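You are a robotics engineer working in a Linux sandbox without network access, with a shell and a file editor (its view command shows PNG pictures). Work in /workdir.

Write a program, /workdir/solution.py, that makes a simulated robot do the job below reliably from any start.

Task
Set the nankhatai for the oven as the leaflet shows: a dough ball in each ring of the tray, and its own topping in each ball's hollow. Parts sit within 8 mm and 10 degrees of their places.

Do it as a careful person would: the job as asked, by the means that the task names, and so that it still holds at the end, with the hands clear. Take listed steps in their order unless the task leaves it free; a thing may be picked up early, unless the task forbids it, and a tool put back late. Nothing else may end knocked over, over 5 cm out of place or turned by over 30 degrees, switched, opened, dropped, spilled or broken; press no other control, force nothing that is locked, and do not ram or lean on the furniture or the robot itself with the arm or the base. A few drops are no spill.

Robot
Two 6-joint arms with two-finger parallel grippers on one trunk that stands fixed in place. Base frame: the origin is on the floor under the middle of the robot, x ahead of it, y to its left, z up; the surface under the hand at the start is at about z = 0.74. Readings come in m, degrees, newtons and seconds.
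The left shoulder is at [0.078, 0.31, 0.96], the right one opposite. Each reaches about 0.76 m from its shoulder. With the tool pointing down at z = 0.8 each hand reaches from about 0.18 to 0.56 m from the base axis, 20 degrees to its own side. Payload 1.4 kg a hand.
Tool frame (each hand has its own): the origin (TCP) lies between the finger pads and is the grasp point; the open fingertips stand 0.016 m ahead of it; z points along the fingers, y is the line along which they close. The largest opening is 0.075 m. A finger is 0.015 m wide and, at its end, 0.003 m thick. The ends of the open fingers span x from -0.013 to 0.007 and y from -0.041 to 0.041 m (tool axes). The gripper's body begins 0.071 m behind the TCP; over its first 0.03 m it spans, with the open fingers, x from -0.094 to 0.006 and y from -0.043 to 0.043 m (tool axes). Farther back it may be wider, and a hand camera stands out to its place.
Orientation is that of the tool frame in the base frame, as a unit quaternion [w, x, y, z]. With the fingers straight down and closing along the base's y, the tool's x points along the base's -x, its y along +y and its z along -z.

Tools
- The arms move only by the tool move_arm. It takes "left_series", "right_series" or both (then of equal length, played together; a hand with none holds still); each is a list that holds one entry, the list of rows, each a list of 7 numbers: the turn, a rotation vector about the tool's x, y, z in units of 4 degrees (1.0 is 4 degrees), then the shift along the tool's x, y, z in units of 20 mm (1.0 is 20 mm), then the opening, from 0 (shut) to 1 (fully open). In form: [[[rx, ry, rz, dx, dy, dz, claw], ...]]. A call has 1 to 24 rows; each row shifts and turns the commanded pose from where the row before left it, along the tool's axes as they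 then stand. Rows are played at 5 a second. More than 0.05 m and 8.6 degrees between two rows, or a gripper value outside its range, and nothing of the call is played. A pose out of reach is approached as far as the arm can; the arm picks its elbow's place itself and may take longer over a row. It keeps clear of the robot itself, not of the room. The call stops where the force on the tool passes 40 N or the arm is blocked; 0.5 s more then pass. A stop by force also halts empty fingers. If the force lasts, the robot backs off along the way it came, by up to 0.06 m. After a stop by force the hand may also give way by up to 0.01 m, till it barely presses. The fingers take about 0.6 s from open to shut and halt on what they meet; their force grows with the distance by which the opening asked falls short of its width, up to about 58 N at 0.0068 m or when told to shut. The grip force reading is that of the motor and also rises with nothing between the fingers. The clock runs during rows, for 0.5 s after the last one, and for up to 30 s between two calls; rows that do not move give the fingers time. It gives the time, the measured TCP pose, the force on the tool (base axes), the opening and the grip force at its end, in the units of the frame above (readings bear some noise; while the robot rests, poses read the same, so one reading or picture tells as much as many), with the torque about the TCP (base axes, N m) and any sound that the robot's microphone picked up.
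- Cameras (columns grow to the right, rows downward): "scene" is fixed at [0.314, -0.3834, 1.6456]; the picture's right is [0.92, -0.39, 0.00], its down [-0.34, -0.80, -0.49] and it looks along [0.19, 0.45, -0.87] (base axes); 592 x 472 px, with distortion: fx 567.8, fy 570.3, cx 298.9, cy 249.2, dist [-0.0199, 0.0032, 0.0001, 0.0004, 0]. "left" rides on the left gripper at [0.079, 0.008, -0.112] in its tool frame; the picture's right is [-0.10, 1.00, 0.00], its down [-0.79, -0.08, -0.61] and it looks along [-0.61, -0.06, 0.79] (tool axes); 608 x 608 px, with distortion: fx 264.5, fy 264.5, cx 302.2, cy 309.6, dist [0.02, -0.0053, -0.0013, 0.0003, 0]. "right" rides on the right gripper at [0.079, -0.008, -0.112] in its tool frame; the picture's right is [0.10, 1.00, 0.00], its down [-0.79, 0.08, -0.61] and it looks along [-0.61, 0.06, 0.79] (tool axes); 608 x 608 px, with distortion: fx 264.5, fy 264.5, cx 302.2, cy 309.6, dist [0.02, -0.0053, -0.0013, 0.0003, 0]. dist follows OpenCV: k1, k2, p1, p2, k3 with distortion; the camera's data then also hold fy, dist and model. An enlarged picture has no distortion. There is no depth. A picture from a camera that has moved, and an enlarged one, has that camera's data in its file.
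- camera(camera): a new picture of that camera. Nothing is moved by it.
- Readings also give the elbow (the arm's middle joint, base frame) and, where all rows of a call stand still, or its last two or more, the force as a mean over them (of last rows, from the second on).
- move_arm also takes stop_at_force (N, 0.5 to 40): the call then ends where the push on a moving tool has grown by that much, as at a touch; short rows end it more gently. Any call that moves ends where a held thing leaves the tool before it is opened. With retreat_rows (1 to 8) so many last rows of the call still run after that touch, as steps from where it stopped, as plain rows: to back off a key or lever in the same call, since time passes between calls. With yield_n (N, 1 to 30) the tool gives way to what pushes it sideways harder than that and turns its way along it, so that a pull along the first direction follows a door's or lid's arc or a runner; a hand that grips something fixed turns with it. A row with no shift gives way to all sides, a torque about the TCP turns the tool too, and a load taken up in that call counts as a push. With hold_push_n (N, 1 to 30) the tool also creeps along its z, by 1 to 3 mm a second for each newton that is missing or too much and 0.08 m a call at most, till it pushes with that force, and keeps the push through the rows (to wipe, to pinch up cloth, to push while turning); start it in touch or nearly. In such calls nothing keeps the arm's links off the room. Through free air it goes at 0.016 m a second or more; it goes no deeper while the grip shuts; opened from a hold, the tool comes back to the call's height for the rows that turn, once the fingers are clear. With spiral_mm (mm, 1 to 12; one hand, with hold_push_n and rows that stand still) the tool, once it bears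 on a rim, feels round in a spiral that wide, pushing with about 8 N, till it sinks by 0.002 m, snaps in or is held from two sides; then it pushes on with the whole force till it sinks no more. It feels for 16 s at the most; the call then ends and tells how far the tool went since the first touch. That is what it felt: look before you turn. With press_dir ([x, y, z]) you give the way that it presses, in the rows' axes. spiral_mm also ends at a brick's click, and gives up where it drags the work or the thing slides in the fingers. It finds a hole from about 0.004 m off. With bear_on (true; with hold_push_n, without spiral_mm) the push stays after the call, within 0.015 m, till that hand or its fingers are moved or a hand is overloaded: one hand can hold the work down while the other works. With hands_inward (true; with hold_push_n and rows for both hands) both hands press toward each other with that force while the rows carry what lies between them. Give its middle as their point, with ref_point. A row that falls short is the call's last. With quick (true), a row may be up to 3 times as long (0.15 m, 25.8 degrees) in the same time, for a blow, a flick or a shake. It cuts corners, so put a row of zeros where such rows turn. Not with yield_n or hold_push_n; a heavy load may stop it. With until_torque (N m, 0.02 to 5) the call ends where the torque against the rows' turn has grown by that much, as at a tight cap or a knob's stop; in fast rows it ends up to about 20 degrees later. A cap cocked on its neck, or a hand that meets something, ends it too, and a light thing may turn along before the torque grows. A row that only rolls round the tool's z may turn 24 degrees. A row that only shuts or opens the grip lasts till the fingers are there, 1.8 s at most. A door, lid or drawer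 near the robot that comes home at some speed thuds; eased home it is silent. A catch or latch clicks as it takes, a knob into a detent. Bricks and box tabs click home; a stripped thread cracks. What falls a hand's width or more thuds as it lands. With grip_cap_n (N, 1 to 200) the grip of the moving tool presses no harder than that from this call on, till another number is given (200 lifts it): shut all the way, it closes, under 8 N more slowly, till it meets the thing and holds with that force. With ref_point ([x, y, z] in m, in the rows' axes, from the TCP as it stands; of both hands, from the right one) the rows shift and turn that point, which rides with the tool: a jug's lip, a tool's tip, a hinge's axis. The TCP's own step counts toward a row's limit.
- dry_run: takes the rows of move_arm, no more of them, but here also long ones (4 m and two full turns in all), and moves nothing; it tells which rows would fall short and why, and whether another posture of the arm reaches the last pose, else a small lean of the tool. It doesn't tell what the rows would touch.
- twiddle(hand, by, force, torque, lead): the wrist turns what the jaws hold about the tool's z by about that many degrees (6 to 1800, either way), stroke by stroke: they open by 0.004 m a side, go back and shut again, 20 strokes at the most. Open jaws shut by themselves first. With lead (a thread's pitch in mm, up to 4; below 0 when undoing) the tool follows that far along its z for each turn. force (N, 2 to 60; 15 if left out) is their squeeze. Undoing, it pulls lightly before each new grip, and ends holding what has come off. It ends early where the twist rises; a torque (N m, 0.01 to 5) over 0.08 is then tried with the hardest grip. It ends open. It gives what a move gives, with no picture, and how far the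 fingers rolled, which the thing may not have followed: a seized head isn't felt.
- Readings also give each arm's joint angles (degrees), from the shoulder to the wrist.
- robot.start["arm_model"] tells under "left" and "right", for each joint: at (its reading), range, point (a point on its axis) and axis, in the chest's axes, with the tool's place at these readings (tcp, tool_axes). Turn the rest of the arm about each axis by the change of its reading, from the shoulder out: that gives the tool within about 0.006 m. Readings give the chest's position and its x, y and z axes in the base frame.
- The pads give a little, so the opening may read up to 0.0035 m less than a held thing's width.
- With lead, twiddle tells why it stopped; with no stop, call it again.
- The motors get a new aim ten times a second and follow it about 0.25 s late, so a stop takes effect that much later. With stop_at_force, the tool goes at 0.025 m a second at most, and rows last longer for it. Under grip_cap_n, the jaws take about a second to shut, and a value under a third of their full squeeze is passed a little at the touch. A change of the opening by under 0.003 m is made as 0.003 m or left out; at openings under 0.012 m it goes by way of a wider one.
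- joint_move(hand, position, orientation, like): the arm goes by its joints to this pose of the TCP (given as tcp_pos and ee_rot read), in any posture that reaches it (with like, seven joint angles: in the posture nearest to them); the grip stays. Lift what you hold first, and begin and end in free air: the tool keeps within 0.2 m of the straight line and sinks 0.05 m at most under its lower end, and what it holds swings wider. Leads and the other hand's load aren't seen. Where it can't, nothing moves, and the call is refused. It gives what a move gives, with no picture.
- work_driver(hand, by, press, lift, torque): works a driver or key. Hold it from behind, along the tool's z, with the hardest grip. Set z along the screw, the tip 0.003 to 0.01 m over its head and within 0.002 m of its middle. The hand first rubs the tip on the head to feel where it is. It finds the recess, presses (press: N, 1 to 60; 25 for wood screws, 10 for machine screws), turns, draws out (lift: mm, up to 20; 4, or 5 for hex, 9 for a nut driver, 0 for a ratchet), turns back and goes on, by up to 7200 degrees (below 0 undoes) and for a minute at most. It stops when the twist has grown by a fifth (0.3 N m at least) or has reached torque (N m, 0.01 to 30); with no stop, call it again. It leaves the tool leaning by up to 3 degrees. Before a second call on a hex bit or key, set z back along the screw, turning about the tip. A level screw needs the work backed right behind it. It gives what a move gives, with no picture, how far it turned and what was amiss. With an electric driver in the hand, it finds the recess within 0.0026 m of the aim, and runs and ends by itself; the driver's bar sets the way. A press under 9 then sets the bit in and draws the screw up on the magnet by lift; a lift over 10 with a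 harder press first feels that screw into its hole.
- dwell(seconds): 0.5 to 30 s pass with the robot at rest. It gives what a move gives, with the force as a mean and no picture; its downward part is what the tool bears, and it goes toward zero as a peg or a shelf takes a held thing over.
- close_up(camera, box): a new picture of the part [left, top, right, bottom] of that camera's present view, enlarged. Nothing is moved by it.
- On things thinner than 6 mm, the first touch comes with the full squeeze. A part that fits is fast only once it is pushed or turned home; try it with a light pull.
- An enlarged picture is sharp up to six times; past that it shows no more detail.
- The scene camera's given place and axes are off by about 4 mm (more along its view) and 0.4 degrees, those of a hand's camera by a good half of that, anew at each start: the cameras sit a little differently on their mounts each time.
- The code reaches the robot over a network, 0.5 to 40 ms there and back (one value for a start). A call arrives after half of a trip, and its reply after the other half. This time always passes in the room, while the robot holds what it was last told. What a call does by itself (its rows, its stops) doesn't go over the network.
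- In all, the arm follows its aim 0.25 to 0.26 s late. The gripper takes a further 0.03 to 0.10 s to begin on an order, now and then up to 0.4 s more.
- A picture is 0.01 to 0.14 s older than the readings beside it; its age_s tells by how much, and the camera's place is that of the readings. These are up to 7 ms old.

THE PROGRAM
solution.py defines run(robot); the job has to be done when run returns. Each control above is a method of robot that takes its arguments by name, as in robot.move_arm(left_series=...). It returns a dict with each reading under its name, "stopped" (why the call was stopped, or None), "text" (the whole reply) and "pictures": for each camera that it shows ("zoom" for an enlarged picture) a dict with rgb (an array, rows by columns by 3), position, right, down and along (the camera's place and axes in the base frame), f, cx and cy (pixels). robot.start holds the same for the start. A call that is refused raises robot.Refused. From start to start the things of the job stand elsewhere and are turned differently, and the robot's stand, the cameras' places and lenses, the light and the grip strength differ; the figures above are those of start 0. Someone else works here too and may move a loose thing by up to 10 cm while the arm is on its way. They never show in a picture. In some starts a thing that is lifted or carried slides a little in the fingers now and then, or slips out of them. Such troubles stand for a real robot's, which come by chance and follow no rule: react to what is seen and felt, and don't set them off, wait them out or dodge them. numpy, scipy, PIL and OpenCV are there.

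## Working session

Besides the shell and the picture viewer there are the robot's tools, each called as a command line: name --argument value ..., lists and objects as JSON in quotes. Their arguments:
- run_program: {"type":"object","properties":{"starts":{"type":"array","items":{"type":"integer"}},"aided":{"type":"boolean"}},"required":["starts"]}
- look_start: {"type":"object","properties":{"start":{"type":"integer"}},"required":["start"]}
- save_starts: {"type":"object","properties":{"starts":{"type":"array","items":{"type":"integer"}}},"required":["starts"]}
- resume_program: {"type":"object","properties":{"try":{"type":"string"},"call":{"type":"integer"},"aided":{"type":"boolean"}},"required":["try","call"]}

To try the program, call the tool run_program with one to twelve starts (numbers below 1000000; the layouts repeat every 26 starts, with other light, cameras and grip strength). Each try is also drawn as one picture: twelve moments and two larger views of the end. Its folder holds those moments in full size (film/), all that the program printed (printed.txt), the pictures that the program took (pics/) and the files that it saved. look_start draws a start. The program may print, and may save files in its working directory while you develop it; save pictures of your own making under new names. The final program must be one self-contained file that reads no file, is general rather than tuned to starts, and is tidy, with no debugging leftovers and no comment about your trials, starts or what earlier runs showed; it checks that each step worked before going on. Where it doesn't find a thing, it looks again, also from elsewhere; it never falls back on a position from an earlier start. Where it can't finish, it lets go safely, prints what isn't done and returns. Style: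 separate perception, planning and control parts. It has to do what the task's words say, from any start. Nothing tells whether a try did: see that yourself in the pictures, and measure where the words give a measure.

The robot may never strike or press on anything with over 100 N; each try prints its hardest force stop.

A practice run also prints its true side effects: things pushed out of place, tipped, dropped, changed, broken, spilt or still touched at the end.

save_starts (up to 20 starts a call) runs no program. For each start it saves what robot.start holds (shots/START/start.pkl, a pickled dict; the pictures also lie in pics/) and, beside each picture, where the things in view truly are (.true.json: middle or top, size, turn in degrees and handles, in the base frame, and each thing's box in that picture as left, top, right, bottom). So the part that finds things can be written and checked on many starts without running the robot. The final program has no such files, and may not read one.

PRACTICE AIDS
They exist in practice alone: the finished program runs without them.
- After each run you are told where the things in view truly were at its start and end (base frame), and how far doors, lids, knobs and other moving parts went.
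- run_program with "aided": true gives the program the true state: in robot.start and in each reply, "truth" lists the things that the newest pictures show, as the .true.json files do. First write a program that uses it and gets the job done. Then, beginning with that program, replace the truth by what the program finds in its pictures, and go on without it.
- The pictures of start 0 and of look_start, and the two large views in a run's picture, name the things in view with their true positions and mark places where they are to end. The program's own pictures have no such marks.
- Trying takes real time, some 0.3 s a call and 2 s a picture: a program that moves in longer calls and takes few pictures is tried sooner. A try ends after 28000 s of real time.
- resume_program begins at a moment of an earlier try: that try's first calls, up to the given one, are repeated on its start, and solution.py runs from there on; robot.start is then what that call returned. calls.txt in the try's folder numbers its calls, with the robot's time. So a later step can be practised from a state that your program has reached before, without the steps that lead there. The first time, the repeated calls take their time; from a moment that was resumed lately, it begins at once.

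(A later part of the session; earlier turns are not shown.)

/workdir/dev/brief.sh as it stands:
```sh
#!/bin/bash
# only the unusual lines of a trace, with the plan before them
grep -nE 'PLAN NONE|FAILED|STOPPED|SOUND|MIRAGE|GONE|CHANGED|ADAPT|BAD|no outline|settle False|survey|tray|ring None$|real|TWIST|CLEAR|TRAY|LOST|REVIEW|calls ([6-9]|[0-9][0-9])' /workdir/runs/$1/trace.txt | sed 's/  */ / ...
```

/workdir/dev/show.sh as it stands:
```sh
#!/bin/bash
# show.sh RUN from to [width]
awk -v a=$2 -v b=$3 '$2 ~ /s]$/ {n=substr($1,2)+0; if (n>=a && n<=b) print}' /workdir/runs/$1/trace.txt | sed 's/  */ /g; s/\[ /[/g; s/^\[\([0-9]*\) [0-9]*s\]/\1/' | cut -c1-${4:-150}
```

```bash
cd /workdir && dev/show.sh 032_start147 445 665 190 | grep -v survey; cat src/f_plan2.py
```

```text
448 inspect almond [607.9 123.0 762.5] t0 yaw-91 26 PLACE off [0.2 -2.1 -0.0] turn 1.1 ring 1
453 inspect almond [541.1 -65.1 752.5] t0 yaw-33 33 
453 PLAN almond right w23.4 gap9.0 y60 p48 r2 r0.64 -> ring 2 [607.9 42.2 762.5] t0 yaw-90 y2 p48 r2 drop 2.7 risk 0.95 3.1s
457 remeasure almond [-0.7 0.8 0.1] ok 
458 settle True calls 1 miss [-0.1 -0.9 -0.5] rot [0.2 -0.2 0.3] elbow 99 F [-3.0, -0.4, 1.0]
459 opening 21.9 -> 22.7 calls 1 1.4s grip 3.7
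460 hold [-0.3 0.1 -0.4] [-0.7 -0.7 0.6] ok w22.7/3.7N t1 
464 hold [0.1 -0.1 -0.7] [-1.1 -2.2 3.6] BAD,ok w22.5/2.8N t75 
465 slip stop
467 anchor [0.0 0.0 0.1 -0.0 0.0 -0.0] [-0.2 -0.2 -0.4] droop [0.1 0.3 -0.2 0.4 0.2 0.2]
469 no outline almond [607.1 42.2 783.1]
469 hold LOST [0.0 0.0 0.0] [0.0 0.0 0.0] w22.0/0.1N t3 
471 no outline almond [605.3 39.6 783.0]
471 hold LOST [0.0 0.0 0.0] [0.0 0.0 0.0] w22.0/0.1N t4 
473 opening 30.4 -> 30.0 calls 1 0.8s grip 0.0
474 TRANSFER FAILED
476 no outline almond [541.1 -65.1 752.5]
477 observe: gone ['almo(541,-65,752)0.98'] new ['almo(553,-9,757)0.95']
477 inspect almond [541.1 -65.1 752.5] GONE 
487 inspect almond [553.7 -2.6 747.7] t180 yaw18 2,10,21 
487 PLAN NONE almond
487 FREEING None
498 inspect almond [553.5 -3.0 747.8] t180 yaw19 3,7,9,11 
498 PLAN NONE almond
498 FREEING None
537 inspect almond [553.4 -2.4 747.8] t180 yaw18 6,10,14 
537 PLAN NONE almond
537 FREEING ('right', 'w22.5', 'y90 p34 r0', 'r1.99', '[360.0 -0.0 744.5] t180 yaw18', 'risk 2.45')
539 remeasure almond [1.2 -0.1 0.2] ok 
542 settle True calls 3 miss [1.1 -0.1 0.3] rot [-0.5 -0.2 -0.1] elbow 41 F [-7.0, -1.6, 0.8]
543 opening 21.0 -> 21.0 calls 1 1.0s grip 0.1
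544 opening 40.5 -> 40.0 calls 1 0.9s grip 0.0
545 opening 20.0 -> 20.0 calls 1 0.9s grip 0.2
546 opening 40.5 -> 40.0 calls 1 1.0s grip 0.0
547 opening 19.0 -> 19.0 calls 1 1.1s grip 0.2
548 opening 40.5 -> 40.0 calls 1 0.9s grip 0.0
549 TRANSFER FAILED
559 inspect almond [554.3 -5.0 747.6] t180 yaw38 3,8,14 
559 PLAN NONE almond
559 FREEING None
568 inspect almond [554.3 -4.4 747.8] t180 yaw38 0,5,13 
568 PLAN NONE almond
568 FREEING None
595 observe: gone [] new ['almo(637,265,757)0.79']
608 inspect almond [554.0 -4.3 747.5] t180 yaw38 4,9,11 
612 observe: gone ['almo(637,265,757)0.79'] new []
612 inspect almond [637.4 265.2 757.0] GONE 
612 PLAN NONE almond
612 FREEING None
623 inspect almond [553.3 -3.8 750.3] t15 yaw34 0,6,1,5 
623 PLAN almond left w13.8 gap4.5 y34 p46 r-16 r1.84 -> ring 2 [607.9 42.2 762.5] t7 yaw-90 y-90 p47 r6 drop 1.3 risk 2.43 2.9s
623 FREEING None
625 remeasure almond [-0.4 0.0 -2.1] ok 
628 settle True calls 3 miss [0.5 -0.7 0.4] rot [0.3 -0.6 0.1] elbow 74 F [-3.4, 2.1, 1.1]
629 opening 12.4 -> 12.8 calls 1 0.9s grip 0.1
630 opening 22.8 -> 22.8 calls 1 1.4s grip 0.0
631 opening 11.4 -> 11.8 calls 1 0.9s grip 0.0
632 opening 22.8 -> 22.8 calls 1 0.9s grip 0.0
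633 opening 10.4 -> 10.8 calls 1 1.0s grip 0.0
634 opening 22.8 -> 22.8 calls 1 0.9s grip 0.1
635 TRANSFER FAILED
638 observe: gone [] new ['almo(642,29,748)0.97']
649 inspect almond [553.9 -4.9 742.7] t83 yaw2 1,13 
658 inspect almond [641.1 29.6 749.4] t0 yaw-145 BAD2,18 
658 PLAN NONE almond
658 FREEING None
663 inspect almond [640.8 29.1 748.9] t0 yaw-144 14 
663 PLAN NONE almond
663 FREEING None


# ---- Taking a part and setting it down ----------------------------------------------
# Choices are compared by their risk: a sum of penalties for everything that leaves little room for error.

TIP_CLEARANCE, DROP = 1.2 * MM, 0.8 * MM        # how far fingers and a part that is let go stay over what is below
RELEASE_GAP = 3.5 * MM      # by how much each finger opens to let go
PITCHES = (-46 * DEG, 51 * DEG)
# Between which points of the tool's frame a part's middle may lie: as a rule, and where room is short.
PAD_MIDDLE, PAD_WHOLE = MM * np.array([[[-4, 0, 9], [3, 0, 12]], [[-8, 0, 8], [6.5, 0, 14]]])
MOST_TWIST = 60 * DEG
STEP_RISK = 0.25            # of every further move
MOST_RISK = 2.0             # of a grasp


@dataclass
class Grasps:
    """Ways to pinch one part; indexing gives some of them, or one."""

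    holds: np.ndarray       # the tool's pose in the part's frame
    widths: np.ndarray
    openings: np.ndarray    # with which the fingers come down
    risks: np.ndarray

    def __getitem__(self, index):
        return Grasps(self.holds[index], self.widths[index], self.openings[index], self.risks[index])

    def __len__(self):
        return len(self.risks)


@dataclass
class Move:
    """One arm takes a part with a grasp and lets it go over a setting, the pose in which it meets its support."""

    side: str
    grasp: Grasps
    setting: np.ndarray
    release: np.ndarray     # the tool's pose
    risk: float
    ring: int = None        # if the setting is the part's final place


def pad_depth(points):
    """How far points of the tool's frame lie inside the outline of the fingers."""
    hull = cv2.convexHull((FINGER_OUTLINE / MM).astype(np.float32))[:, 0] * MM
    inward = unit(np.roll(hull, -1, 0) - hull)[:, ::-1] * [-1, 1]
    return (points[..., [0, 2]] @ inward.T - (hull * inward).sum(1)).min(-1)


def closing_room(tools, widths, gaps, terrain):
    """How far the fingers may sink and still close freely; a ledge that they could catch on counts as higher."""
    sweep = [apply(tools, finger_points(widths + share * gaps)) for share in (2, 1, 0)]
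    floors = np.array([terrain.height(points, MM) for points in sweep])
    floors += np.clip(floors - floors[0], 0, TIP_CLEARANCE)
    return (np.array(sweep)[..., 2] - floors).min((0, 2))


def reach_risk(model, poses):
    """Infinite out of reach; high where the stretched arm lands less surely, or the camera gets a flat view."""
    margin, elbow = model.reach_margin(poses), model.backward(poses)[..., 2]
    risk = (0.4 * np.exp((LEAST_ELBOW - elbow) / (12 * DEG)) + 0.1 * np.exp(-abs(margin) / (3 * DEG))
            + np.where(poses[..., 2, 0] < 0, 0.2, 0.1) * poses[..., 2, 0] ** 2)
    return np.where(margin > 0, risk, np.inf)


def room_risk(poses, fingers, terrain):
    """Infinite where the hand would touch something, and high where it comes close."""
    body, crowding = terrain.clearance(poses, HAND_BODY, 12 * MM), -terrain.clearance(poses, fingers, 4 * MM)
    risk = 0.2 * np.exp(-np.maximum(body, 0) / (4 * MM)) + 0.15 * np.clip(crowding / (5 * MM), 0, 1)
    return np.where((body > 2 * MM) & in_workspace(poses), risk, np.inf)


def propose_grasps(shape, pose, others, rng, count=8000, grip_axes=None, pad=PAD_MIDDLE):
    """Ways to pinch a part that lies at a pose on the terrain `others`, whichever arm may reach them."""
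    axes, slacks, axis_risks = map(np.array, zip(*(grip_axes or shape.grip_axes)))
    choice, off = rng.integers(len(axes), size=count), rng.normal(0, 0.5, (count, 3)) * rng.random((count, 1)) ** 2
    lines = (pose[:3, :3] @ spin(off * slacks[choice, None]) @ axes[choice, :, None])[..., 0]
    lines = lines * rng.choice([-1, 1], (count, 1))
    choice, off, lines = (each[abs(lines[:, 2]) < 0.75] for each in (choice, off, lines))
    count = len(choice)
    rotations = hand_rotation(bearing(lines) - np.pi / 2, rng.uniform(*PITCHES, count), np.arcsin(lines[:, 2]))

    reach = np.stack([-axes, axes], 1) @ shape.corners.T
    touch = np.exp((reach - reach.max(-1, keepdims=True)) / (0.2 * MM))
    contacts = touch @ shape.corners / touch.sum(-1, keepdims=True)
    skews = length(np.cross(unit(contacts[:, 1] - contacts[:, 0]), axes))[choice]
    contacts, widths = apply(pose, contacts)[choice], reach.max(-1).sum(1)[choice]
    gaps = rng.choice([3, 4.5, 6, 6, 9], count) * MM
    pads = rng.uniform(*pad, (count, 3))
    tools = frame(rotations, contacts.mean(1) - (rotations @ pads[..., None])[..., 0])

    whole, fingers = Terrain(others.heights), finger_points(widths + 2 * gaps)
    whole.add(apply(pose, shape.skin))
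    room = np.minimum(whole.clearance(tools, fingers, 1.5 * MM), closing_room(tools, widths, gaps, others))
    tools = shifted(tools, np.maximum(TIP_CLEARANCE - room, 0)[:, None] * UP)
    depth = pad_depth(apply(inverse(tools), contacts)).min(1)
    risks = (axis_risks[choice] + 2 * skews ** 2 + 0.3 * length(off) ** 2 + 0.5 * lines[:, 2] ** 2
             + 0.4 * np.exp(-gaps / (3 * MM)) + 0.5 * np.exp(-np.maximum(depth, -5 * MM) / (1.5 * MM))
             + room_risk(tools, fingers, others))
    return Grasps(inverse(pose) @ tools, widths, widths + 2 * gaps, risks)[risks < MOST_RISK]


def within_reach(model, grasps, pose, most=900):
    """Those grasps that an arm reaches when the part lies at this pose."""
    risks = grasps.risks + reach_risk(model, pose @ grasps.holds)
    return replace(grasps, risks=risks)[np.nonzero(risks < MOST_RISK)[0][:most]]


def rate_releases(model, shape, terrain, grasps, settings, extra, most=4000):
    """For pairs of grasp and setting: the tool's poses for letting go, and the risks of taking and letting go."""
    tools = settings @ grasps.holds
    risks = grasps.risks + extra + reach_risk(model, tools) + 0.3 * tools[:, 2, 1] ** 2
    risks[tools[:, 2, 2] > -np.cos(55 * DEG)] = np.inf
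    order = np.argsort(risks)
    risks[order[most:]] = np.inf
    best = order[:most][np.isfinite(risks[order[:most]])]
    fingers = finger_points(grasps.widths[best], grasps.widths[best] + 2 * RELEASE_GAP)
    lift = np.maximum(TIP_CLEARANCE - terrain.clearance(tools[best], fingers, MM),
                      DROP - terrain.clearance(settings[best], shape.dots))
    tools[best] = shifted(tools[best], lift[:, None] * UP)
    risks[best] += np.where(lift < 7.5 * MM, 0.2 * (lift / (4 * MM)) ** 2, np.inf)
    risks[best] += room_risk(tools[best], fingers, terrain)
    return tools, risks


def best_move(model, shape, terrain, grasps, settings, extra):
    """The least risky of some pairs of grasp and setting, or None."""
    tools, risks = rate_releases(model, shape, terrain, grasps, settings, extra)
    if not np.isfinite(risks).any():
        return None
    best = risks.argmin()
    return Move(model.side, grasps[best], settings[best], tools[best], risks[best])


def least_risky(moves):
    return min((move for move in moves if move), key=lambda move: move.risk, default=None)


def variants(setting, spins, leans, rng):
    """A setting under several turns about the vertical and with slight leans, and what those leans add to the risk."""
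    lean = rng.normal(0, 4 * DEG, (leans, len(spins), 3)) * [1, 1, 0] * (np.arange(leans) > 0)[:, None, None]
    rotations = (spin(lean) @ turn(2, spins) @ setting[:3, :3]).reshape(-1, 3, 3)
    return frame(rotations, setting[:3, 3]), 0.1 * (length(lean).ravel() / (5 * DEG)) ** 2


def place_variants(shape, place, rng):
    return variants(place, *((np.arange(24) * np.pi / 12, 2) if shape.is_round else (np.zeros(1), 12)), rng)


def pairs(grasps, settings, extra):
    """Every grasp with every setting."""
    first, second = combinations(np.arange(len(grasps)), np.arange(len(settings)))
    return grasps[first], settings[second], extra[second]


def best_move_of_any(models, part, terrain, grasps, settings, extra):
    """The least risky move of a part by any arm, with any of some grasps, to any of some settings. Or None."""
    choices = [(model, pairs(within_reach(model, grasps, part.pose), settings, extra)) for model in models]
    return least_risky(best_move(model, part.shape, terrain, *choice) for model, choice in choices)


def plan_placing(model, shape, grasps, places, terrain, rng):
    """The best move straight to one of the final places, or None."""
    moves = []
    for ring, place in places.items():
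        move = best_move(model, shape, terrain, *pairs(grasps, *place_variants(shape, place, rng)))
        if move:
            move.ring = ring
            moves.append(move)
    return least_risky(moves)


def onward_risks(models, shape, settings, places, terrain, rng):
    """For upright settings on open ground: the least risk with which some arm takes the part on to a final place."""
    risks = np.full(len(settings), 3.0)
    flat = Terrain(TABLE_Z)
    upright = frame(position=[0.4, 0.0, TABLE_Z + shape.height / 2])
    grasps = propose_grasps(shape, upright, flat, rng, 2000)
    for model in models:
        best = np.full(len(grasps), np.inf)
        for place in places.values():
            finals = (place[None], np.zeros(1)) if shape.is_round else place_variants(shape, place, rng)
            rated = rate_releases(model, shape, terrain, *pairs(grasps, *finals))[1]
            best = np.minimum(best, rated.reshape(len(grasps), -1).min(1))
        chosen = np.argsort(best + 0.2 * rng.random(len(best)))[:120]
        risks = np.minimum(risks, (best[chosen] + reach_risk(model, settings[:, None] @ grasps.holds[chosen])).min(1))
    return risks


def plan_relay(model, shape, grasps, settings, onward, terrain, rng):
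    """The best move to one of some upright settings, each with the risk of going on from there; or None."""
    chosen = grasps[np.argsort(grasps.risks + 0.3 * rng.random(len(grasps)))[:250]]
    return best_move(model, shape, terrain, *pairs(chosen, settings, onward + STEP_RISK))


@cache
def resting_tilts(shape):
    """Directions in a part's frame, and the tilt at which it is likely to rest when let go with each pointing up."""
    count = 2500
    ups = turn(2, 2.39996 * np.arange(count)) @ turn(1, np.arccos(np.linspace(1, -1, count))) @ UP
    nearest = cKDTree(ups).query(ups, 19)[1]
    heights = -(ups @ (shape.corners - shape.centre_of_mass).T).min(1)
    lower = nearest[np.arange(count), heights[nearest[:, :7]].argmin(1)]
    for _ in range(6):
        lower = lower[lower]
    return ups, np.arccos(ups[lower, 2])[nearest].mean(1)


def plan_righting(model, shape, grasps, spots, terrain, rng, count=30000):
    """The move to a free spot after which a part lies as nearly upright as one grasp allows, or None."""
    if not len(grasps) or not len(spots):
        return None
    held, spots = grasps[rng.integers(len(grasps), size=count)], spots[rng.integers(len(spots), size=count)]
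    yaws = rng.uniform(-np.pi, np.pi, count)
    hands = hand_rotation(yaws, rng.uniform(*PITCHES, count), rng.normal(0, 10 * DEG, count))
    rotations = hands @ inverse(held.holds)[:, :3, :3]
    settings = frame(rotations, spots - (rotations[:, 2] @ shape.corners.T).min(1)[:, None] * UP)
    ups, tilts = resting_tilts(shape)
    left = 0.8 * tilts[cKDTree(ups).query(rotations[:, 2])[1]] + 0.2 * tilt(settings)
    # A part that is not upright yet should lie where the hand can take it again at either end of its swing.
    swings = hand_rotation(yaws[:, None], np.array(PITCHES) * 0.9)
    stuck = (model.reach_margin(frame(swings, spots[:, None] - swings @ FINGERTIP)) < 0).any(1) & (left > 25 * DEG)
    return best_move(model, shape, terrain, held, settings, left / (30 * DEG) + 0.4 * stuck + 2 * STEP_RISK + 1)


def plan_move(models, world, part, places, rng):
    """The next move for a part: to one of its places, or else to a spot from which it gets there better. Or None."""
    shape, terrain, spots = part.shape, world.terrain(part), world.free_spots(part)
    proposed = propose_grasps(shape, part.pose, terrain, rng)
    options = [(model, within_reach(model, proposed, part.pose)) for model in models]
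    options = [(model, grasps) for model, grasps in options if len(grasps)]
    move = least_risky(plan_placing(model, shape, grasps, places, terrain, rng) for model, grasps in options)
    if not len(spots) or (move and move.risk < 2.5 * STEP_RISK):
        return move
    near = spots[np.argsort(length(spots - part.centre) + 0.3 * rng.random(len(spots)))[:14]]
    settings = frame(turn(2, np.arange(24)[:, None] * np.pi / 12), near + shape.height / 2 * UP).reshape(-1, 4, 4)
    onward = onward_risks(models, shape, settings, places, terrain, rng) if places else np.zeros(len(settings))
    relays = [plan_relay(model, shape, grasps, settings, onward, terrain, rng) for model, grasps in options]
    move = least_risky([move] + relays)
    if move and tilt(part.pose) < 15 * DEG:
        return move
    return least_risky([move] + [plan_righting(model, shape, grasps, spots, terrain, rng) for model, grasps in options])


def plan_freeing(models, world, part, rng):
    """A short move that takes a hemmed-in part to open ground as it lies, pinched along any level line. Or None."""
    shape, terrain, spots = part.shape, world.terrain(part), world.free_spots(part)
    if not len(spots) or world.is_open(part.centre[None], part)[0]:
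        return None
    lines = heading(np.linspace(0, np.pi, 36, endpoint=False)) @ part.pose[:3, :3]
    axes = [(line, 0.0, max(risk * (axis @ line) ** 8 for axis, _, risk in shape.grip_axes)) for line in lines]
    proposed = propose_grasps(shape, part.pose, terrain, rng, 20000, axes, PAD_WHOLE)
    near = spots[np.argsort(length(spots - part.centre))[:6]] - (shape.corners @ part.pose[2, :3]).min() * UP
    settings = frame(turn(2, DEG * np.array([[-25], [0], [25]])) @ part.pose[:3, :3], near).reshape(-1, 4, 4)
    extra = 2 * length(settings[:, :3, 3] - part.centre)
    return best_move_of_any(models, part, terrain, proposed, settings, extra)


def plan_twist(models, world, ball, nut, angle, rng):
    """The move that turns a ball where it lies, with a nut on it, by as much of an angle as an arm can. Or None."""
    terrain, shares = world.terrain(ball, nut), np.array([1, 0.75, 0.5, 0.3])
    proposed = propose_grasps(BALL, ball.pose, terrain, rng)
    settings = frame(turn(2, np.clip(angle, -MOST_TWIST, MOST_TWIST) * shares) @ ball.pose[:3, :3], ball.centre)
    return best_move_of_any(models, ball, terrain, proposed, settings, 1 - shares)


def wanted_twist(tray, ball, nut):
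    """The turn of its ball that sets a nut right, or else lays it across the row, where the hand takes it best."""
    off = bearing(tray[:3, 0]) - bearing(nut.pose[:3, 0])
    seated = tilt(nut.pose) < 6 * DEG and length((nut.centre - ball.centre)[:2]) < 5 * MM
    if seated and ROWS[ball.kind] == ROWS[nut.kind]:
        return wrap(off)
    across = wrap(off + np.pi / 2, np.pi)
    return across if abs(across) > 20 * DEG else 0.0


def adapt_move(model, world, part, move, rng):
    """A move adapted to the latest grasp and table; to a free spot if its aim no longer works. Or None."""
    shape, terrain, held = part.shape, world.terrain(), move.grasp[None]
    if move.ring is None:
        aim, spins = move.setting, DEG * np.arange(-6, 7, 3)
    else:
        aim, spins = world.open_places(part.kind).get(move.ring), np.zeros(1)
        if aim is not None and shape.is_round:
            aim, spins = frame(turn(2, bearing(move.setting[:3, 0])), aim[:3, 3]), DEG * np.arange(-180, 180, 5)
    if aim is not None:
        settings, extra = variants(aim, spins, 30, rng)
        adapted = best_move(model, shape, terrain, *pairs(held, settings, extra + 0.2 * np.tile(abs(spins), 30)))
        if adapted:
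            return replace(adapted, ring=move.ring)
    return plan_righting(model, shape, held, world.free_spots(), terrain, rng)


def hover_over(pose, terrain, points):
    """The pose raised so far that the hand can travel from or to it."""
    return shifted(pose, max(TRAVEL_CLEARANCE - terrain.clearance(pose, points, 15 * MM), 8 * MM) * UP)
```

```bash
cd /workdir && dev/brief.sh 032_start143 | grep -v "^[0-9]*:\[[0-9]* [0-9]*s\] survey" | cut -c1-130 | head -50; echo; dev/brief.sh 032_start133 | cut -c1-130 | head -90
```

```text
1:[3 6s] tray [ 521.0 211.1 744.0] t0 yaw-90
4:[48 110s] tray [ 521.0 211.1 744.0] t0 yaw-90
61:[205 448s] hold [ 0.5 -0.4 -1.7] [-1.8 -1.1 0.1] BAD,ok w38.1/0.8N t2 
115:[326 700s] hold [-1.5 -0.1 0.9] [-0.5 2.0 -0.1] BAD,ok w38.1/1.5N t2 
197:[542 1135s] inspect pistachio [ 479.1 -210.7 750.3] GONE 
199:[549 1153s] PLAN NONE pistachio
205:[565 1189s] hold [-1.0 -1.2 -2.2] [-7.4 1.3 4.0] BAD,ok w17.8/3.0N t132 
215:[591 1242s] hold [ 0.0 0.0 0.0] [ 0.0 0.0 0.0] BAD w19.2/2.1N t87 
216:[595 1252s] hold [ 0.1 -0.6 -2.3] [ 1.7 0.9 -5.9] BAD,ok w19.2/2.5N t49 
229:[630 1328s] inspect pistachio [ 447.5 127.0 763.9] t43 yaw-89 20 PLACE off [-4.1 0.5 0.9] turn 42.6 ring None
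231:[630 1328s] TWIST 89 ('left', 'y5 p1 r0', 'y65 p1 r0', 'risk 0.06')
235:[635 1346s] hold [ 0.0 0.0 0.0] [ 0.0 0.0 0.0] BAD,BAD w38.1/0.5N t0 
239:[649 1374s] inspect pistachio [ 450.5 125.8 763.0] t0 yaw-30 19 PLACE off [ 0.4 -1.3 -0.0] turn 60.3 ring None
256:[684 1445s] hold [ 0.0 0.0 0.0] [ 0.0 0.0 0.0] BAD,BAD w10.9/2.0N t160 
257:[688 1449s] hold [-1.5 0.3 2.1] [ 1.1 7.2 -0.6] BAD,ok w10.9/1.5N t157 
270:[712 1495s] inspect pistachio [ 390.1 -269.8 750.5] GONE 
281:[728 1525s] hold [ 0.0 0.0 0.0] [ 0.0 0.0 0.0] BAD,BAD w8.4/3.9N t180 
283:[734 1535s] hold [ 0.0 0.0 0.0] [ 0.0 0.0 0.0] BAD,BAD w8.4/3.6N t96 
286:[741 1547s] no outline pistachio [ 449.0 -211.5 752.5]
288:[742 1547s] inspect pistachio [ 449.0 -211.5 752.5] GONE 
311:[790 1639s] TRANSFER FAILED
323:[811 1681s] TRANSFER FAILED
331:[852 1782s] hold [ 0.0 0.0 0.0] [ 0.0 0.0 0.0] BAD,BAD w8.0/22.0N t88 
332:[856 1787s] no outline pistachio [ 377.0 -101.5 810.3]
333:[856 1787s] hold LOST [ 0.0 0.0 0.0] [ 0.0 0.0 0.0] w9.8/0.1N t84 
334:[858 1790s] no outline pistachio [ 377.0 -101.1 817.1]
335:[858 1790s] hold LOST [ 0.0 0.0 0.0] [ 0.0 0.0 0.0] w9.8/0.0N t84 
337:[861 1796s] TRANSFER FAILED
339:[872 1814s] inspect pistachio [ 462.9 -405.2 745.7] t117 yaw6 BAD6,BAD2,0,2 
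348:[883 1831s] hold [ 1.6 -5.2 -5.3] [-25.8 -17.8 5.6] BAD,ok w18.5/5.5N t106 
349:[883 1831s] ADAPT None -> (None, '[480.0 -90.0 754.0] t61 yaw-153')
364:[917 1903s] TRANSFER FAILED
365:[919 1906s] no outline pistachio [482.7 -83.9 751.0]
367:[920 1906s] inspect pistachio [482.7 -83.9 751.0] GONE 
368:[931 1931s] inspect pistachio [461.8 -53.2 753.6] t136 yaw-16 BAD4,1,3,5 
371:[934 1947s] remeasure pistachio CHANGED BAD 
372:[935 1948s] TRANSFER FAILED
373:[946 1972s] inspect pistachio [461.2 -51.6 753.7] t111 yaw-4 2,2,0,BAD2 
376:[948 1986s] remeasure pistachio CHANGED BAD 
377:[949 1988s] TRANSFER FAILED
380:[986 2083s] inspect pistachio [460.1 -53.9 754.1] t48 yaw-7 BAD2,3,7,2 
383:[988 2096s] remeasure pistachio CHANGED BAD 
384:[989 2097s] TRANSFER FAILED
385:[1000 2119s] inspect pistachio [458.0 -54.3 754.2] t68 yaw170 BAD12,BAD1,3,1 
388:[1002 2132s] remeasure pistachio CHANGED BAD 
389:[1003 2133s] TRANSFER FAILED
390:[1015 2160s] inspect pistachio [459.7 -51.9 753.7] t106 yaw-10 2,1,6,BAD3 
393:[1017 2171s] remeasure pistachio CHANGED BAD 
394:[1018 2172s] TRANSFER FAILED
396:[1054 2262s] inspect pistachio [462.2 -50.4 750.2] t76 yaw-18 BAD1,9,17 

1:[3 6s] tray [ 550.3 120.8 744.0] t0 yaw-89
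4:[50 124s] tray [ 550.3 120.8 744.0] t0 yaw-89
5:[75 170s] survey False [[192.0, 192.0], [220.0, 229.0]] rose(539,498)0.93 rose(474,343)0.93 rose(634,409)0.92 card(477,512)0.92 
19:[108 258s] no outline cardamom [ 538.7 423.8 756.5]
20:[111 262s] no outline cardamom [ 538.7 423.8 756.5]
21:[114 267s] no outline cardamom [ 538.7 423.8 756.5]
22:[115 267s] TRAY MOVED [-0.9 6.0] -0.05230142137829186
23:[117 272s] tray [ 550.4 121.3 744.0] t0 yaw-89
24:[119 276s] no outline cardamom [ 538.7 423.8 756.5]
26:[120 276s] inspect cardamom [ 538.7 423.8 756.5] GONE 
98:[274 587s] hold [ 0.0 0.0 0.0] [ 0.0 0.0 0.0] BAD,BAD w38.1/0.6N t25 
100:[279 594s] hold [-0.1 0.0 -1.6] [-19.3 -15.9 0.1] BAD,ok w38.1/1.1N t48 
126:[339 708s] hold [ 0.0 0.0 0.0] [ 0.0 0.0 0.0] BAD w38.1/0.9N t57 
197:[535 1111s] settle True calls 6 miss [ 0.6 -0.3 1.2] rot [ 0.2 -0.4 0.1] elbow 63 F [-3.0, 1.4, 1.4]
243:[665 1380s] hold [ 0.0 0.0 0.0] [ 0.0 0.0 0.0] BAD,BAD w10.9/1.6N t0 
267:[724 1494s] hold [ 3.8 8.4 -2.1] [ 2.0 -1.2 0.2] BAD,ok w8.6/18.5N t178 
270:[730 1502s] no outline pistachio [ 394.7 -267.7 769.3]
271:[730 1502s] hold LOST [ 0.0 0.0 0.0] [ 0.0 0.0 0.0] w9.9/0.0N t116 
272:[732 1505s] no outline pistachio [ 393.2 -267.7 777.5]
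273:[732 1505s] hold LOST [ 0.0 0.0 0.0] [ 0.0 0.0 0.0] w9.9/0.0N t116 
275:[735 1511s] TRANSFER FAILED
282:[755 1554s] hold [ 2.4 4.3 -0.5] [-6.9 4.5 -0.8] BAD,ok w9.3/2.3N t87 
283:[759 1560s] hold [ 0.1 2.5 -3.8] [ 10.4 2.3 2.7] BAD,ok w9.3/2.8N t74 
288:[771 1582s] inspect pistachio [541.6 -89.2 756.0] GONE 
307:[826 1692s] hold [-0.6 0.7 -7.8] [-1.5 -1.1 0.5] BAD,ok w19.8/1.3N t24 
311:[834 1706s] inspect pistachio [ 359.4 389.3 746.1] GONE 
318:[855 1746s] hold [ 1.8 -2.5 -6.6] [-0.0 -0.8 -1.1] BAD,ok w19.5/1.9N t40 
328:[880 1792s] hold [-2.0 0.4 -7.6] [ 3.6 1.2 -0.2] BAD,ok w19.5/1.9N t30 
333:[892 1817s] inspect pistachio [ 480.2 420.1 754.9] GONE 
341:[911 1854s] no outline pistachio [ 504.5 67.8 816.0]
342:[911 1854s] hold LOST [ 0.0 0.0 0.0] [ 0.0 0.0 0.0] w19.5/0.0N t59 
343:[913 1856s] no outline pistachio [ 502.1 67.5 821.2]
344:[913 1856s] hold LOST [ 0.0 0.0 0.0] [ 0.0 0.0 0.0] w19.5/0.0N t59 
346:[916 1863s] TRANSFER FAILED
354:[939 1908s] no outline pistachio [ 446.4 79.2 853.5]
355:[939 1908s] hold LOST [ 0.0 0.0 0.0] [ 0.0 0.0 0.0] w19.5/0.0N t65 
356:[941 1912s] no outline pistachio [ 444.3 79.2 860.7]
357:[941 1912s] hold LOST [ 0.0 0.0 0.0] [ 0.0 0.0 0.0] w19.5/0.1N t65 
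359:[944 1918s] TRANSFER FAILED
360:[970 1963s] survey False [[191.0, 192.0], [229.0, 231.0]] almo(654,-3)0.70 card(619,207)0.92 card(619,123)0.92 card(620,37)0.9
373:[1001 2054s] inspect pistachio [359.5 -0.0 749.1] GONE 
381:[1017 2086s] hold [ 3.4 -0.1 -6.5] [-16.1 -34.4 -6.7] BAD,ok w19.5/2.0N t85 
382:[1017 2086s] ADAPT None -> (None, '[ 360.0 480.0 746.1] t56 yaw27')
386:[1028 2110s] no outline pistachio [ 360.8 480.1 746.5]
388:[1029 2110s] inspect pistachio [ 360.8 480.1 746.5] GONE 
392:[1043 2150s] remeasure pistachio CHANGED BAD 
393:[1044 2151s] TRANSFER FAILED
401:[1064 2189s] hold [ 2.6 0.0 -2.8] [ 14.5 -23.4 2.4] BAD,ok w19.2/2.2N t92 
402:[1064 2189s] ADAPT None -> (None, '[ 300.0 210.0 746.0] t54 yaw174')
429:[1137 2338s] inspect pistachio [ 510.1 -149.0 757.4] GONE 
445:[1180 2427s] hold [-1.2 1.3 -5.7] [-2.4 -2.5 -0.4] BAD,ok w9.3/4.7N t96 
447:[1187 2440s] hold [ 0.0 0.0 0.0] [ 0.0 0.0 0.0] BAD,BAD w9.3/4.4N t73 
457:[1209 2487s] hold [ 0.0 0.0 0.0] [ 0.0 0.0 0.0] BAD,BAD w9.0/4.7N t95 
458:[1213 2493s] hold [ 0.0 0.0 0.0] [ 0.0 0.0 0.0] BAD,BAD w9.0/4.7N t91 
459:[1216 2499s] hold [ 0.0 0.0 0.0] [ 0.0 0.0 0.0] BAD,BAD w9.0/5.2N t75 
468:[1238 2550s] hold [ 0.0 0.0 0.0] [ 0.0 0.0 0.0] BAD,BAD w19.5/2.1N t20 
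478:[1265 2601s] hold [ 0.0 0.0 0.0] [ 0.0 0.0 0.0] BAD,BAD w19.5/2.2N t57 
479:[1269 2610s] hold [ 0.0 0.0 0.0] [ 0.0 0.0 0.0] BAD,BAD w19.5/1.5N t29 
494:[1316 2717s] settle True calls 6 miss [-0.3 -0.7 0.0] rot [-0.3 -0.1 -0.1] elbow 64 F [-4.3, 3.5, 1.5]
496:[1318 2718s] hold [ 0.0 0.0 0.0] [ 0.0 0.0 0.0] BAD,BAD w8.0/21.8N t90 
497:[1322 2725s] no outline pistachio [ 527.3 354.7 823.1]
498:[1322 2725s] hold LOST [ 0.0 0.0 0.0] [ 0.0 0.0 0.0] w10.2/0.1N t82 
499:[1324 2728s] no outline pistachio [ 527.6 354.9 829.7]
500:[1324 2728s] hold LOST [ 0.0 0.0 0.0] [ 0.0 0.0 0.0] w10.2/0.1N t82 
502:[1327 2736s] TRANSFER FAILED
510:[1353 2795s] hold [ 1.5 -4.7 -2.3] [ 26.4 7.6 0.2] BAD,ok w9.6/1.6N t110 
534:[1414 2918s] hold [ 0.0 0.0 0.0] [ 0.0 0.0 0.0] BAD,BAD w9.0/3.8N t75 
535:[1418 2924s] hold [ 0.0 0.0 0.0] [ 0.0 0.0 0.0] BAD,BAD w9.0/3.6N t80 
536:[1422 2935s] hold [ 0.0 0.0 0.0] [ 0.0 0.0 0.0] BAD,BAD w9.0/3.8N t50 
570:[1505 3110s] hold [ 0.0 0.0 0.0] [ 0.0 0.0 0.0] BAD,BAD w9.6/5.5N t117 
571:[1509 3114s] hold [ 0.0 0.0 0.0] [ 0.0 0.0 0.0] BAD,BAD w9.6/5.2N t117 
581:[1526 3147s] hold [ 0.0 0.0 0.0] [ 0.0 0.0 0.0] BAD,BAD w9.0/1.5N t100 
582:[1530 3151s] hold [ 0.0 0.0 0.0] [ 0.0 0.0 0.0] BAD,BAD w9.0/1.2N t86 
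583:[1534 3160s] hold [ 0.0 0.0 0.0] [ 0.0 0.0 0.0] BAD,BAD w9.0/2.0N t71 
589:[1558 3220s] settle True calls 7 miss [-0.3 -0.3 0.9] rot [ 0.5 -0.4 0.1] elbow 59 F [-4.4, 1.5, 1.5]
595:[1564 3226s] hold [ -1.2 -10.1 -1.8] [-6.3 0.3 -0.7] BAD,ok w9.3/1.8N t126 
601:[1578 3248s] inspect pistachio [ 360.1 240.0 749.9] GONE 
602:[1588 3270s] real 4801s cpu 774s
```

```bash
cd /workdir && dev/show.sh 032_start133 690 1590 175 | grep -E "PLAN|FREEING|inspect|LOST|FAILED|opening .* grip [1-9]|ADAPT|slip" | grep -v "FREEING None" | sed 's/pistachio //; s/ calls 1//' | cut -c1-150
```

```text
707 inspect [480.1 204.3 763.0] t0 yaw-89 16 PLACE off [-2.5 -0.0 -0.0] turn 0.2 ring 6
712 inspect [640.5 -68.8 745.0] t180 yaw-119 14 
712 PLAN right w11.4 gap3.0 y61 p46 r1 r0.53 -> ring None [330.0 -300.0 749.6] t100 yaw-57 y77 p-33 r11 drop 2.2 risk 5.79 1.8s
721 opening 10.2 -> 10.9 1.0s grip 1.0
723 slip stop
723 opening 9.2 -> 8.6 1.3s grip 18.5
725 slip stop
730 hold LOST [0.0 0.0 0.0] [0.0 0.0 0.0] w9.9/0.0N t116 
732 hold LOST [0.0 0.0 0.0] [0.0 0.0 0.0] w9.9/0.0N t116 
735 TRANSFER FAILED
747 inspect [640.6 -67.6 745.9] t87 yaw57 2,9,7,0 
747 PLAN right w10.0 gap6.0 y57 p48 r-3 r0.65 -> ring None [480.0 -180.0 757.3] t67 yaw-154 y-97 p-31 r-23 drop 1.9 risk 4.32 2.0s
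747 FREEING ('right', 'w10.4', 'y55 p42 r-0', 'r0.62', '[540.0 -90.0 753.9] t87 yaw32', 'risk 0.93')
754 opening 9.6 -> 9.3 0.9s grip 2.3
771 inspect [541.6 -89.2 756.0] GONE 
782 inspect [533.2 -98.2 753.6] t98 yaw-161 1,4,6,1 
782 PLAN right w20.2 gap9.0 y-72 p-26 r-0 r1.03 -> ring None [360.0 90.0 745.8] t25 yaw5 y95 p47 r0 drop 2.2 risk 2.98 2.5s
789 opening 18.9 -> 19.2 1.2s grip 2.3
811 inspect [361.9 87.2 745.6] t97 yaw15 10,11 
811 PLAN left w20.2 gap6.0 y-75 p45 r-3 r0.84 -> ring None [360.0 390.0 745.9] t26 yaw-154 y117 p-26 r3 drop 3.6 risk 2.70 2.7s
817 opening 18.9 -> 19.8 1.0s grip 1.9
834 inspect [359.4 389.3 746.1] GONE 
845 inspect [354.0 398.6 745.6] t97 yaw-141 6,4,3,8 
845 PLAN left w20.2 gap9.0 y-51 p47 r2 r0.85 -> ring None [360.0 510.0 745.8] t24 yaw-0 y90 p-27 r3 drop 2.8 risk 2.65 2.2s
850 opening 18.9 -> 19.5 1.0s grip 1.9
869 inspect [357.3 502.7 745.6] t97 yaw-5 5,17 
869 PLAN left w20.2 gap9.0 y84 p49 r3 r0.88 -> ring None [480.0 420.0 753.6] t15 yaw-174 y-85 p-34 r2 drop 4.1 risk 2.76 2.2s
875 opening 18.9 -> 19.5 0.9s grip 1.9
892 inspect [480.2 420.1 754.9] GONE 
897 inspect [478.8 409.4 753.6] t95 yaw-176 11 
897 PLAN left w20.2 gap6.0 y-88 p-35 r1 r0.99 -> ring 7 [480.5 120.0 763.0] t7 yaw-89 y0 p53 r0 drop 5.0 risk 1.61 2.1s
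906 opening 18.9 -> 19.5 1.0s grip 1.3
911 hold LOST [0.0 0.0 0.0] [0.0 0.0 0.0] w19.5/0.0N t59 
913 hold LOST [0.0 0.0 0.0] [0.0 0.0 0.0] w19.5/0.0N t59 
916 TRANSFER FAILED
927 inspect [480.4 410.3 753.7] t92 yaw-175 1,9,9,10 
927 PLAN left w20.2 gap6.0 y-85 p-34 r2 r0.89 -> ring 7 [480.5 120.0 763.0] t5 yaw-89 y1 p53 r-0 drop 6.1 risk 1.57 2.6s
934 opening 18.9 -> 19.8 0.9s grip 1.5
939 hold LOST [0.0 0.0 0.0] [0.0 0.0 0.0] w19.5/0.0N t65 
941 hold LOST [0.0 0.0 0.0] [0.0 0.0 0.0] w19.5/0.1N t65 
944 TRANSFER FAILED
978 inspect [481.8 410.2 753.6] t97 yaw-175 7,24 
978 PLAN left w20.2 gap6.0 y-85 p-33 r3 r0.81 -> ring None [360.0 -0.0 745.8] t22 yaw-133 y-43 p42 r0 drop 3.4 risk 2.70 2.3s
985 opening 18.9 -> 19.5 1.0s grip 2.0
1001 inspect [359.5 -0.0 749.1] GONE 
1006 inspect [351.6 9.4 745.6] t100 yaw-128 13 
1006 PLAN left w20.2 gap3.0 y-38 p45 r3 r0.93 -> ring None [300.0 510.0 745.8] t26 yaw-62 y28 p-29 r2 drop 3.4 risk 2.93 2.9s
1012 opening 18.9 -> 19.5 1.0s grip 1.7
1017 ADAPT None -> (None, '[360.0 480.0 746.1] t56 yaw27')
1029 inspect [360.8 480.1 746.5] GONE 
1040 inspect [358.2 498.1 745.3] t157 yaw6 1,4,4,9 
1040 PLAN left w20.2 gap4.5 y96 p-37 r1 r0.92 -> ring None [480.0 360.0 753.8] t72 yaw-166 y-76 p49 r1 drop 4.3 risk 5.28 2.5s
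1044 TRANSFER FAILED
1053 inspect [357.5 498.1 745.7] t113 yaw3 2,0,13 
1053 PLAN left w20.2 gap9.0 y93 p50 r-1 r0.91 -> ring None [360.0 -150.0 745.9] t31 yaw-26 y64 p-32 r1 drop 2.8 risk 3.17 2.4s
1058 opening 18.9 -> 19.2 1.0s grip 2.2
1064 ADAPT None -> (None, '[300.0 210.0 746.0] t54 yaw174')
1083 inspect [302.3 203.9 745.9] t69 yaw174 1,6,8,9 
1083 PLAN left w20.2 gap9.0 y84 p-34 r-1 r0.83 -> ring None [330.0 210.0 745.0] t0 yaw150 y63 p35 r1 drop 4.3 risk 1.56 2.3s
1090 opening 18.9 -> 19.2 1.0s grip 2.6
1109 inspect [331.0 209.5 743.0] t96 yaw151 2,2,12 
1109 PLAN left w20.2 gap4.5 y61 p-25 r4 r1.05 -> ring None [510.0 -150.0 753.8] t21 yaw82 y-8 p51 r1 drop 4.9 risk 3.21 2.5s
1119 opening 17.9 -> 19.2 0.9s grip 3.1
1137 inspect [510.1 -149.0 757.4] GONE 
1142 inspect [501.1 -146.3 753.6] t118 yaw70 15 
1142 PLAN left w20.2 gap9.0 y-20 p50 r-2 r0.85 -> ring None [300.0 450.0 745.9] t34 yaw154 y64 p-33 r0 drop 3.2 risk 3.32 2.8s
1149 opening 18.9 -> 19.5 0.9s grip 2.2
1172 inspect [297.6 445.0 745.6] t97 yaw148 2,4,8,8 
1172 PLAN left w10.0 gap4.5 y-31 p-34 r6 r0.32 -> ring None [510.0 420.0 757.9] t73 yaw-71 y39 p46 r-18 drop 2.5 risk 2.72 2.3s
1179 opening 9.2 -> 9.3 0.8s grip 4.7
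1201 inspect [511.1 430.0 753.6] t95 yaw-103 4,8,7,35 
1201 PLAN left w10.0 gap4.5 y-103 p-35 r-6 r0.40 -> ring None [360.0 120.0 749.7] t74 yaw-152 y-104 p43 r16 drop 1.4 risk 3.68 2.2s
1208 opening 8.2 -> 9.0 0.7s grip 4.7
1226 inspect [355.8 113.3 745.7] t88 yaw-141 3,11 
1226 PLAN right w20.2 gap9.0 y129 p39 r-3 r0.89 -> ring None [360.0 60.0 745.8] t21 yaw26 y-64 p-28 r-1 drop 1.6 risk 2.65 3.3s
1232 opening 18.9 -> 19.5 0.9s grip 2.3
1253 inspect [362.8 55.7 743.0] t99 yaw27 9,1,5,9 
1253 PLAN right w20.2 gap6.0 y117 p46 r-1 r1.02 -> ring None [480.0 -150.0 753.8] t27 yaw-137 y-47 p-26 r4 drop 2.7 risk 3.08 3.0s
1260 opening 18.9 -> 19.5 0.9s grip 1.7
1286 inspect [482.5 -153.5 753.6] t100 yaw-147 1,7,7,12 
1286 PLAN right w20.2 gap9.0 y-58 p-28 r1 r0.84 -> ring None [480.0 -120.0 753.9] t27 yaw-72 y17 p46 r2 drop 2.5 risk 2.80 3.1s
1291 opening 18.9 -> 19.5 0.9s grip 2.2
1306 inspect [476.0 -121.3 751.2] t90 yaw-73 9,11 
1306 PLAN left w10.0 gap6.0 y-74 p39 r-1 r0.38 -> ring None [510.0 390.0 756.3] t69 yaw-52 y-76 p-16 r21 drop 1.2 risk 3.54 3.6s
1317 opening 9.2 -> 8.0 1.2s grip 21.8
1322 hold LOST [0.0 0.0 0.0] [0.0 0.0 0.0] w10.2/0.1N t82 
1324 hold LOST [0.0 0.0 0.0] [0.0 0.0 0.0] w10.2/0.1N t82 
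1327 TRANSFER FAILED
1340 inspect [475.7 -123.5 753.8] t112 yaw-74 1,7,2,4 
1340 PLAN left w11.1 gap9.0 y-74 p44 r0 r0.44 -> ring None [360.0 360.0 749.3] t83 yaw119 y85 p-26 r16 drop 1.9 risk 4.46 3.2s
1352 opening 9.2 -> 9.6 1.0s grip 1.6
1374 inspect [354.8 356.4 745.9] t67 yaw96 7,6,8,4 
1374 PLAN left w20.2 gap9.0 y6 p-14 r-1 r0.68 -> ring None [480.0 360.0 753.0] t0 yaw75 y-15 p53 r-0 drop 5.7 risk 1.74 2.6s
1379 opening 18.9 -> 19.2 0.9s grip 3.2
1401 inspect [483.5 359.1 751.5] t75 yaw-102 1,1,8,5 
1401 PLAN left w11.1 gap6.0 y-102 p-33 r6 r0.81 -> ring None [360.0 30.0 748.5] t49 yaw84 y53 p9 r-27 drop 1.3 risk 2.89 2.4s
1409 opening 10.2 -> 9.9 0.9s grip 1.1
1413 opening 8.2 -> 9.0 1.1s grip 3.8
1437 inspect [364.2 31.5 745.7] t90 yaw-111 3,2,6,22 
1437 PLAN right w20.2 gap6.0 y-19 p-18 r-1 r0.95 -> ring None [480.0 -150.0 753.8] t23 yaw-89 y0 p49 r-4 drop 2.3 risk 2.79 2.8s
1446 opening 17.9 -> 18.6 1.0s grip 4.8
1468 inspect [478.5 -148.8 750.9] t75 yaw-84 7,3,1,7 
1468 PLAN right w20.2 gap4.5 y6 p46 r3 r1.18 -> ring None [480.0 -210.0 753.0] t0 yaw165 y-105 p-29 r0 drop 2.6 risk 1.99 3.3s
1475 opening 18.9 -> 19.5 0.9s grip 1.7
1495 inspect [475.5 -212.4 753.7] t117 yaw160 1,7,7,2 
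1495 PLAN right w20.2 gap4.5 y-111 p-40 r2 r0.96 -> ring None [360.0 -240.0 745.9] t30 yaw3 y92 p47 r6 drop 4.2 risk 3.32 3.0s
1495 FREEING ('right', 'w11.4', 'y-15 p1 r0', 'r0.31', '[480.0 -210.0 753.7] t117 yaw135', 'risk 0.34')
1504 opening 9.5 -> 9.6 0.9s grip 5.5
1517 inspect [482.5 -209.6 751.2] t100 yaw-42 24 
1517 PLAN right w10.0 gap6.0 y-42 p-23 r10 r0.82 -> ring None [510.0 -90.0 757.8] t70 yaw123 y51 p49 r-18 drop 3.1 risk 3.26 2.7s
1525 opening 8.2 -> 9.0 0.9s grip 1.5
1547 inspect [512.6 -89.5 753.8] t126 yaw85 1,0,17 
1547 PLAN left w11.5 gap4.5 y-96 p43 r9 r0.61 -> ring None [360.0 240.0 749.6] t84 yaw149 y-89 p-26 r21 drop 1.6 risk 4.57 3.6s
1563 opening 8.5 -> 9.3 1.7s grip 1.8
1578 inspect [360.1 240.0 749.9] GONE 
```

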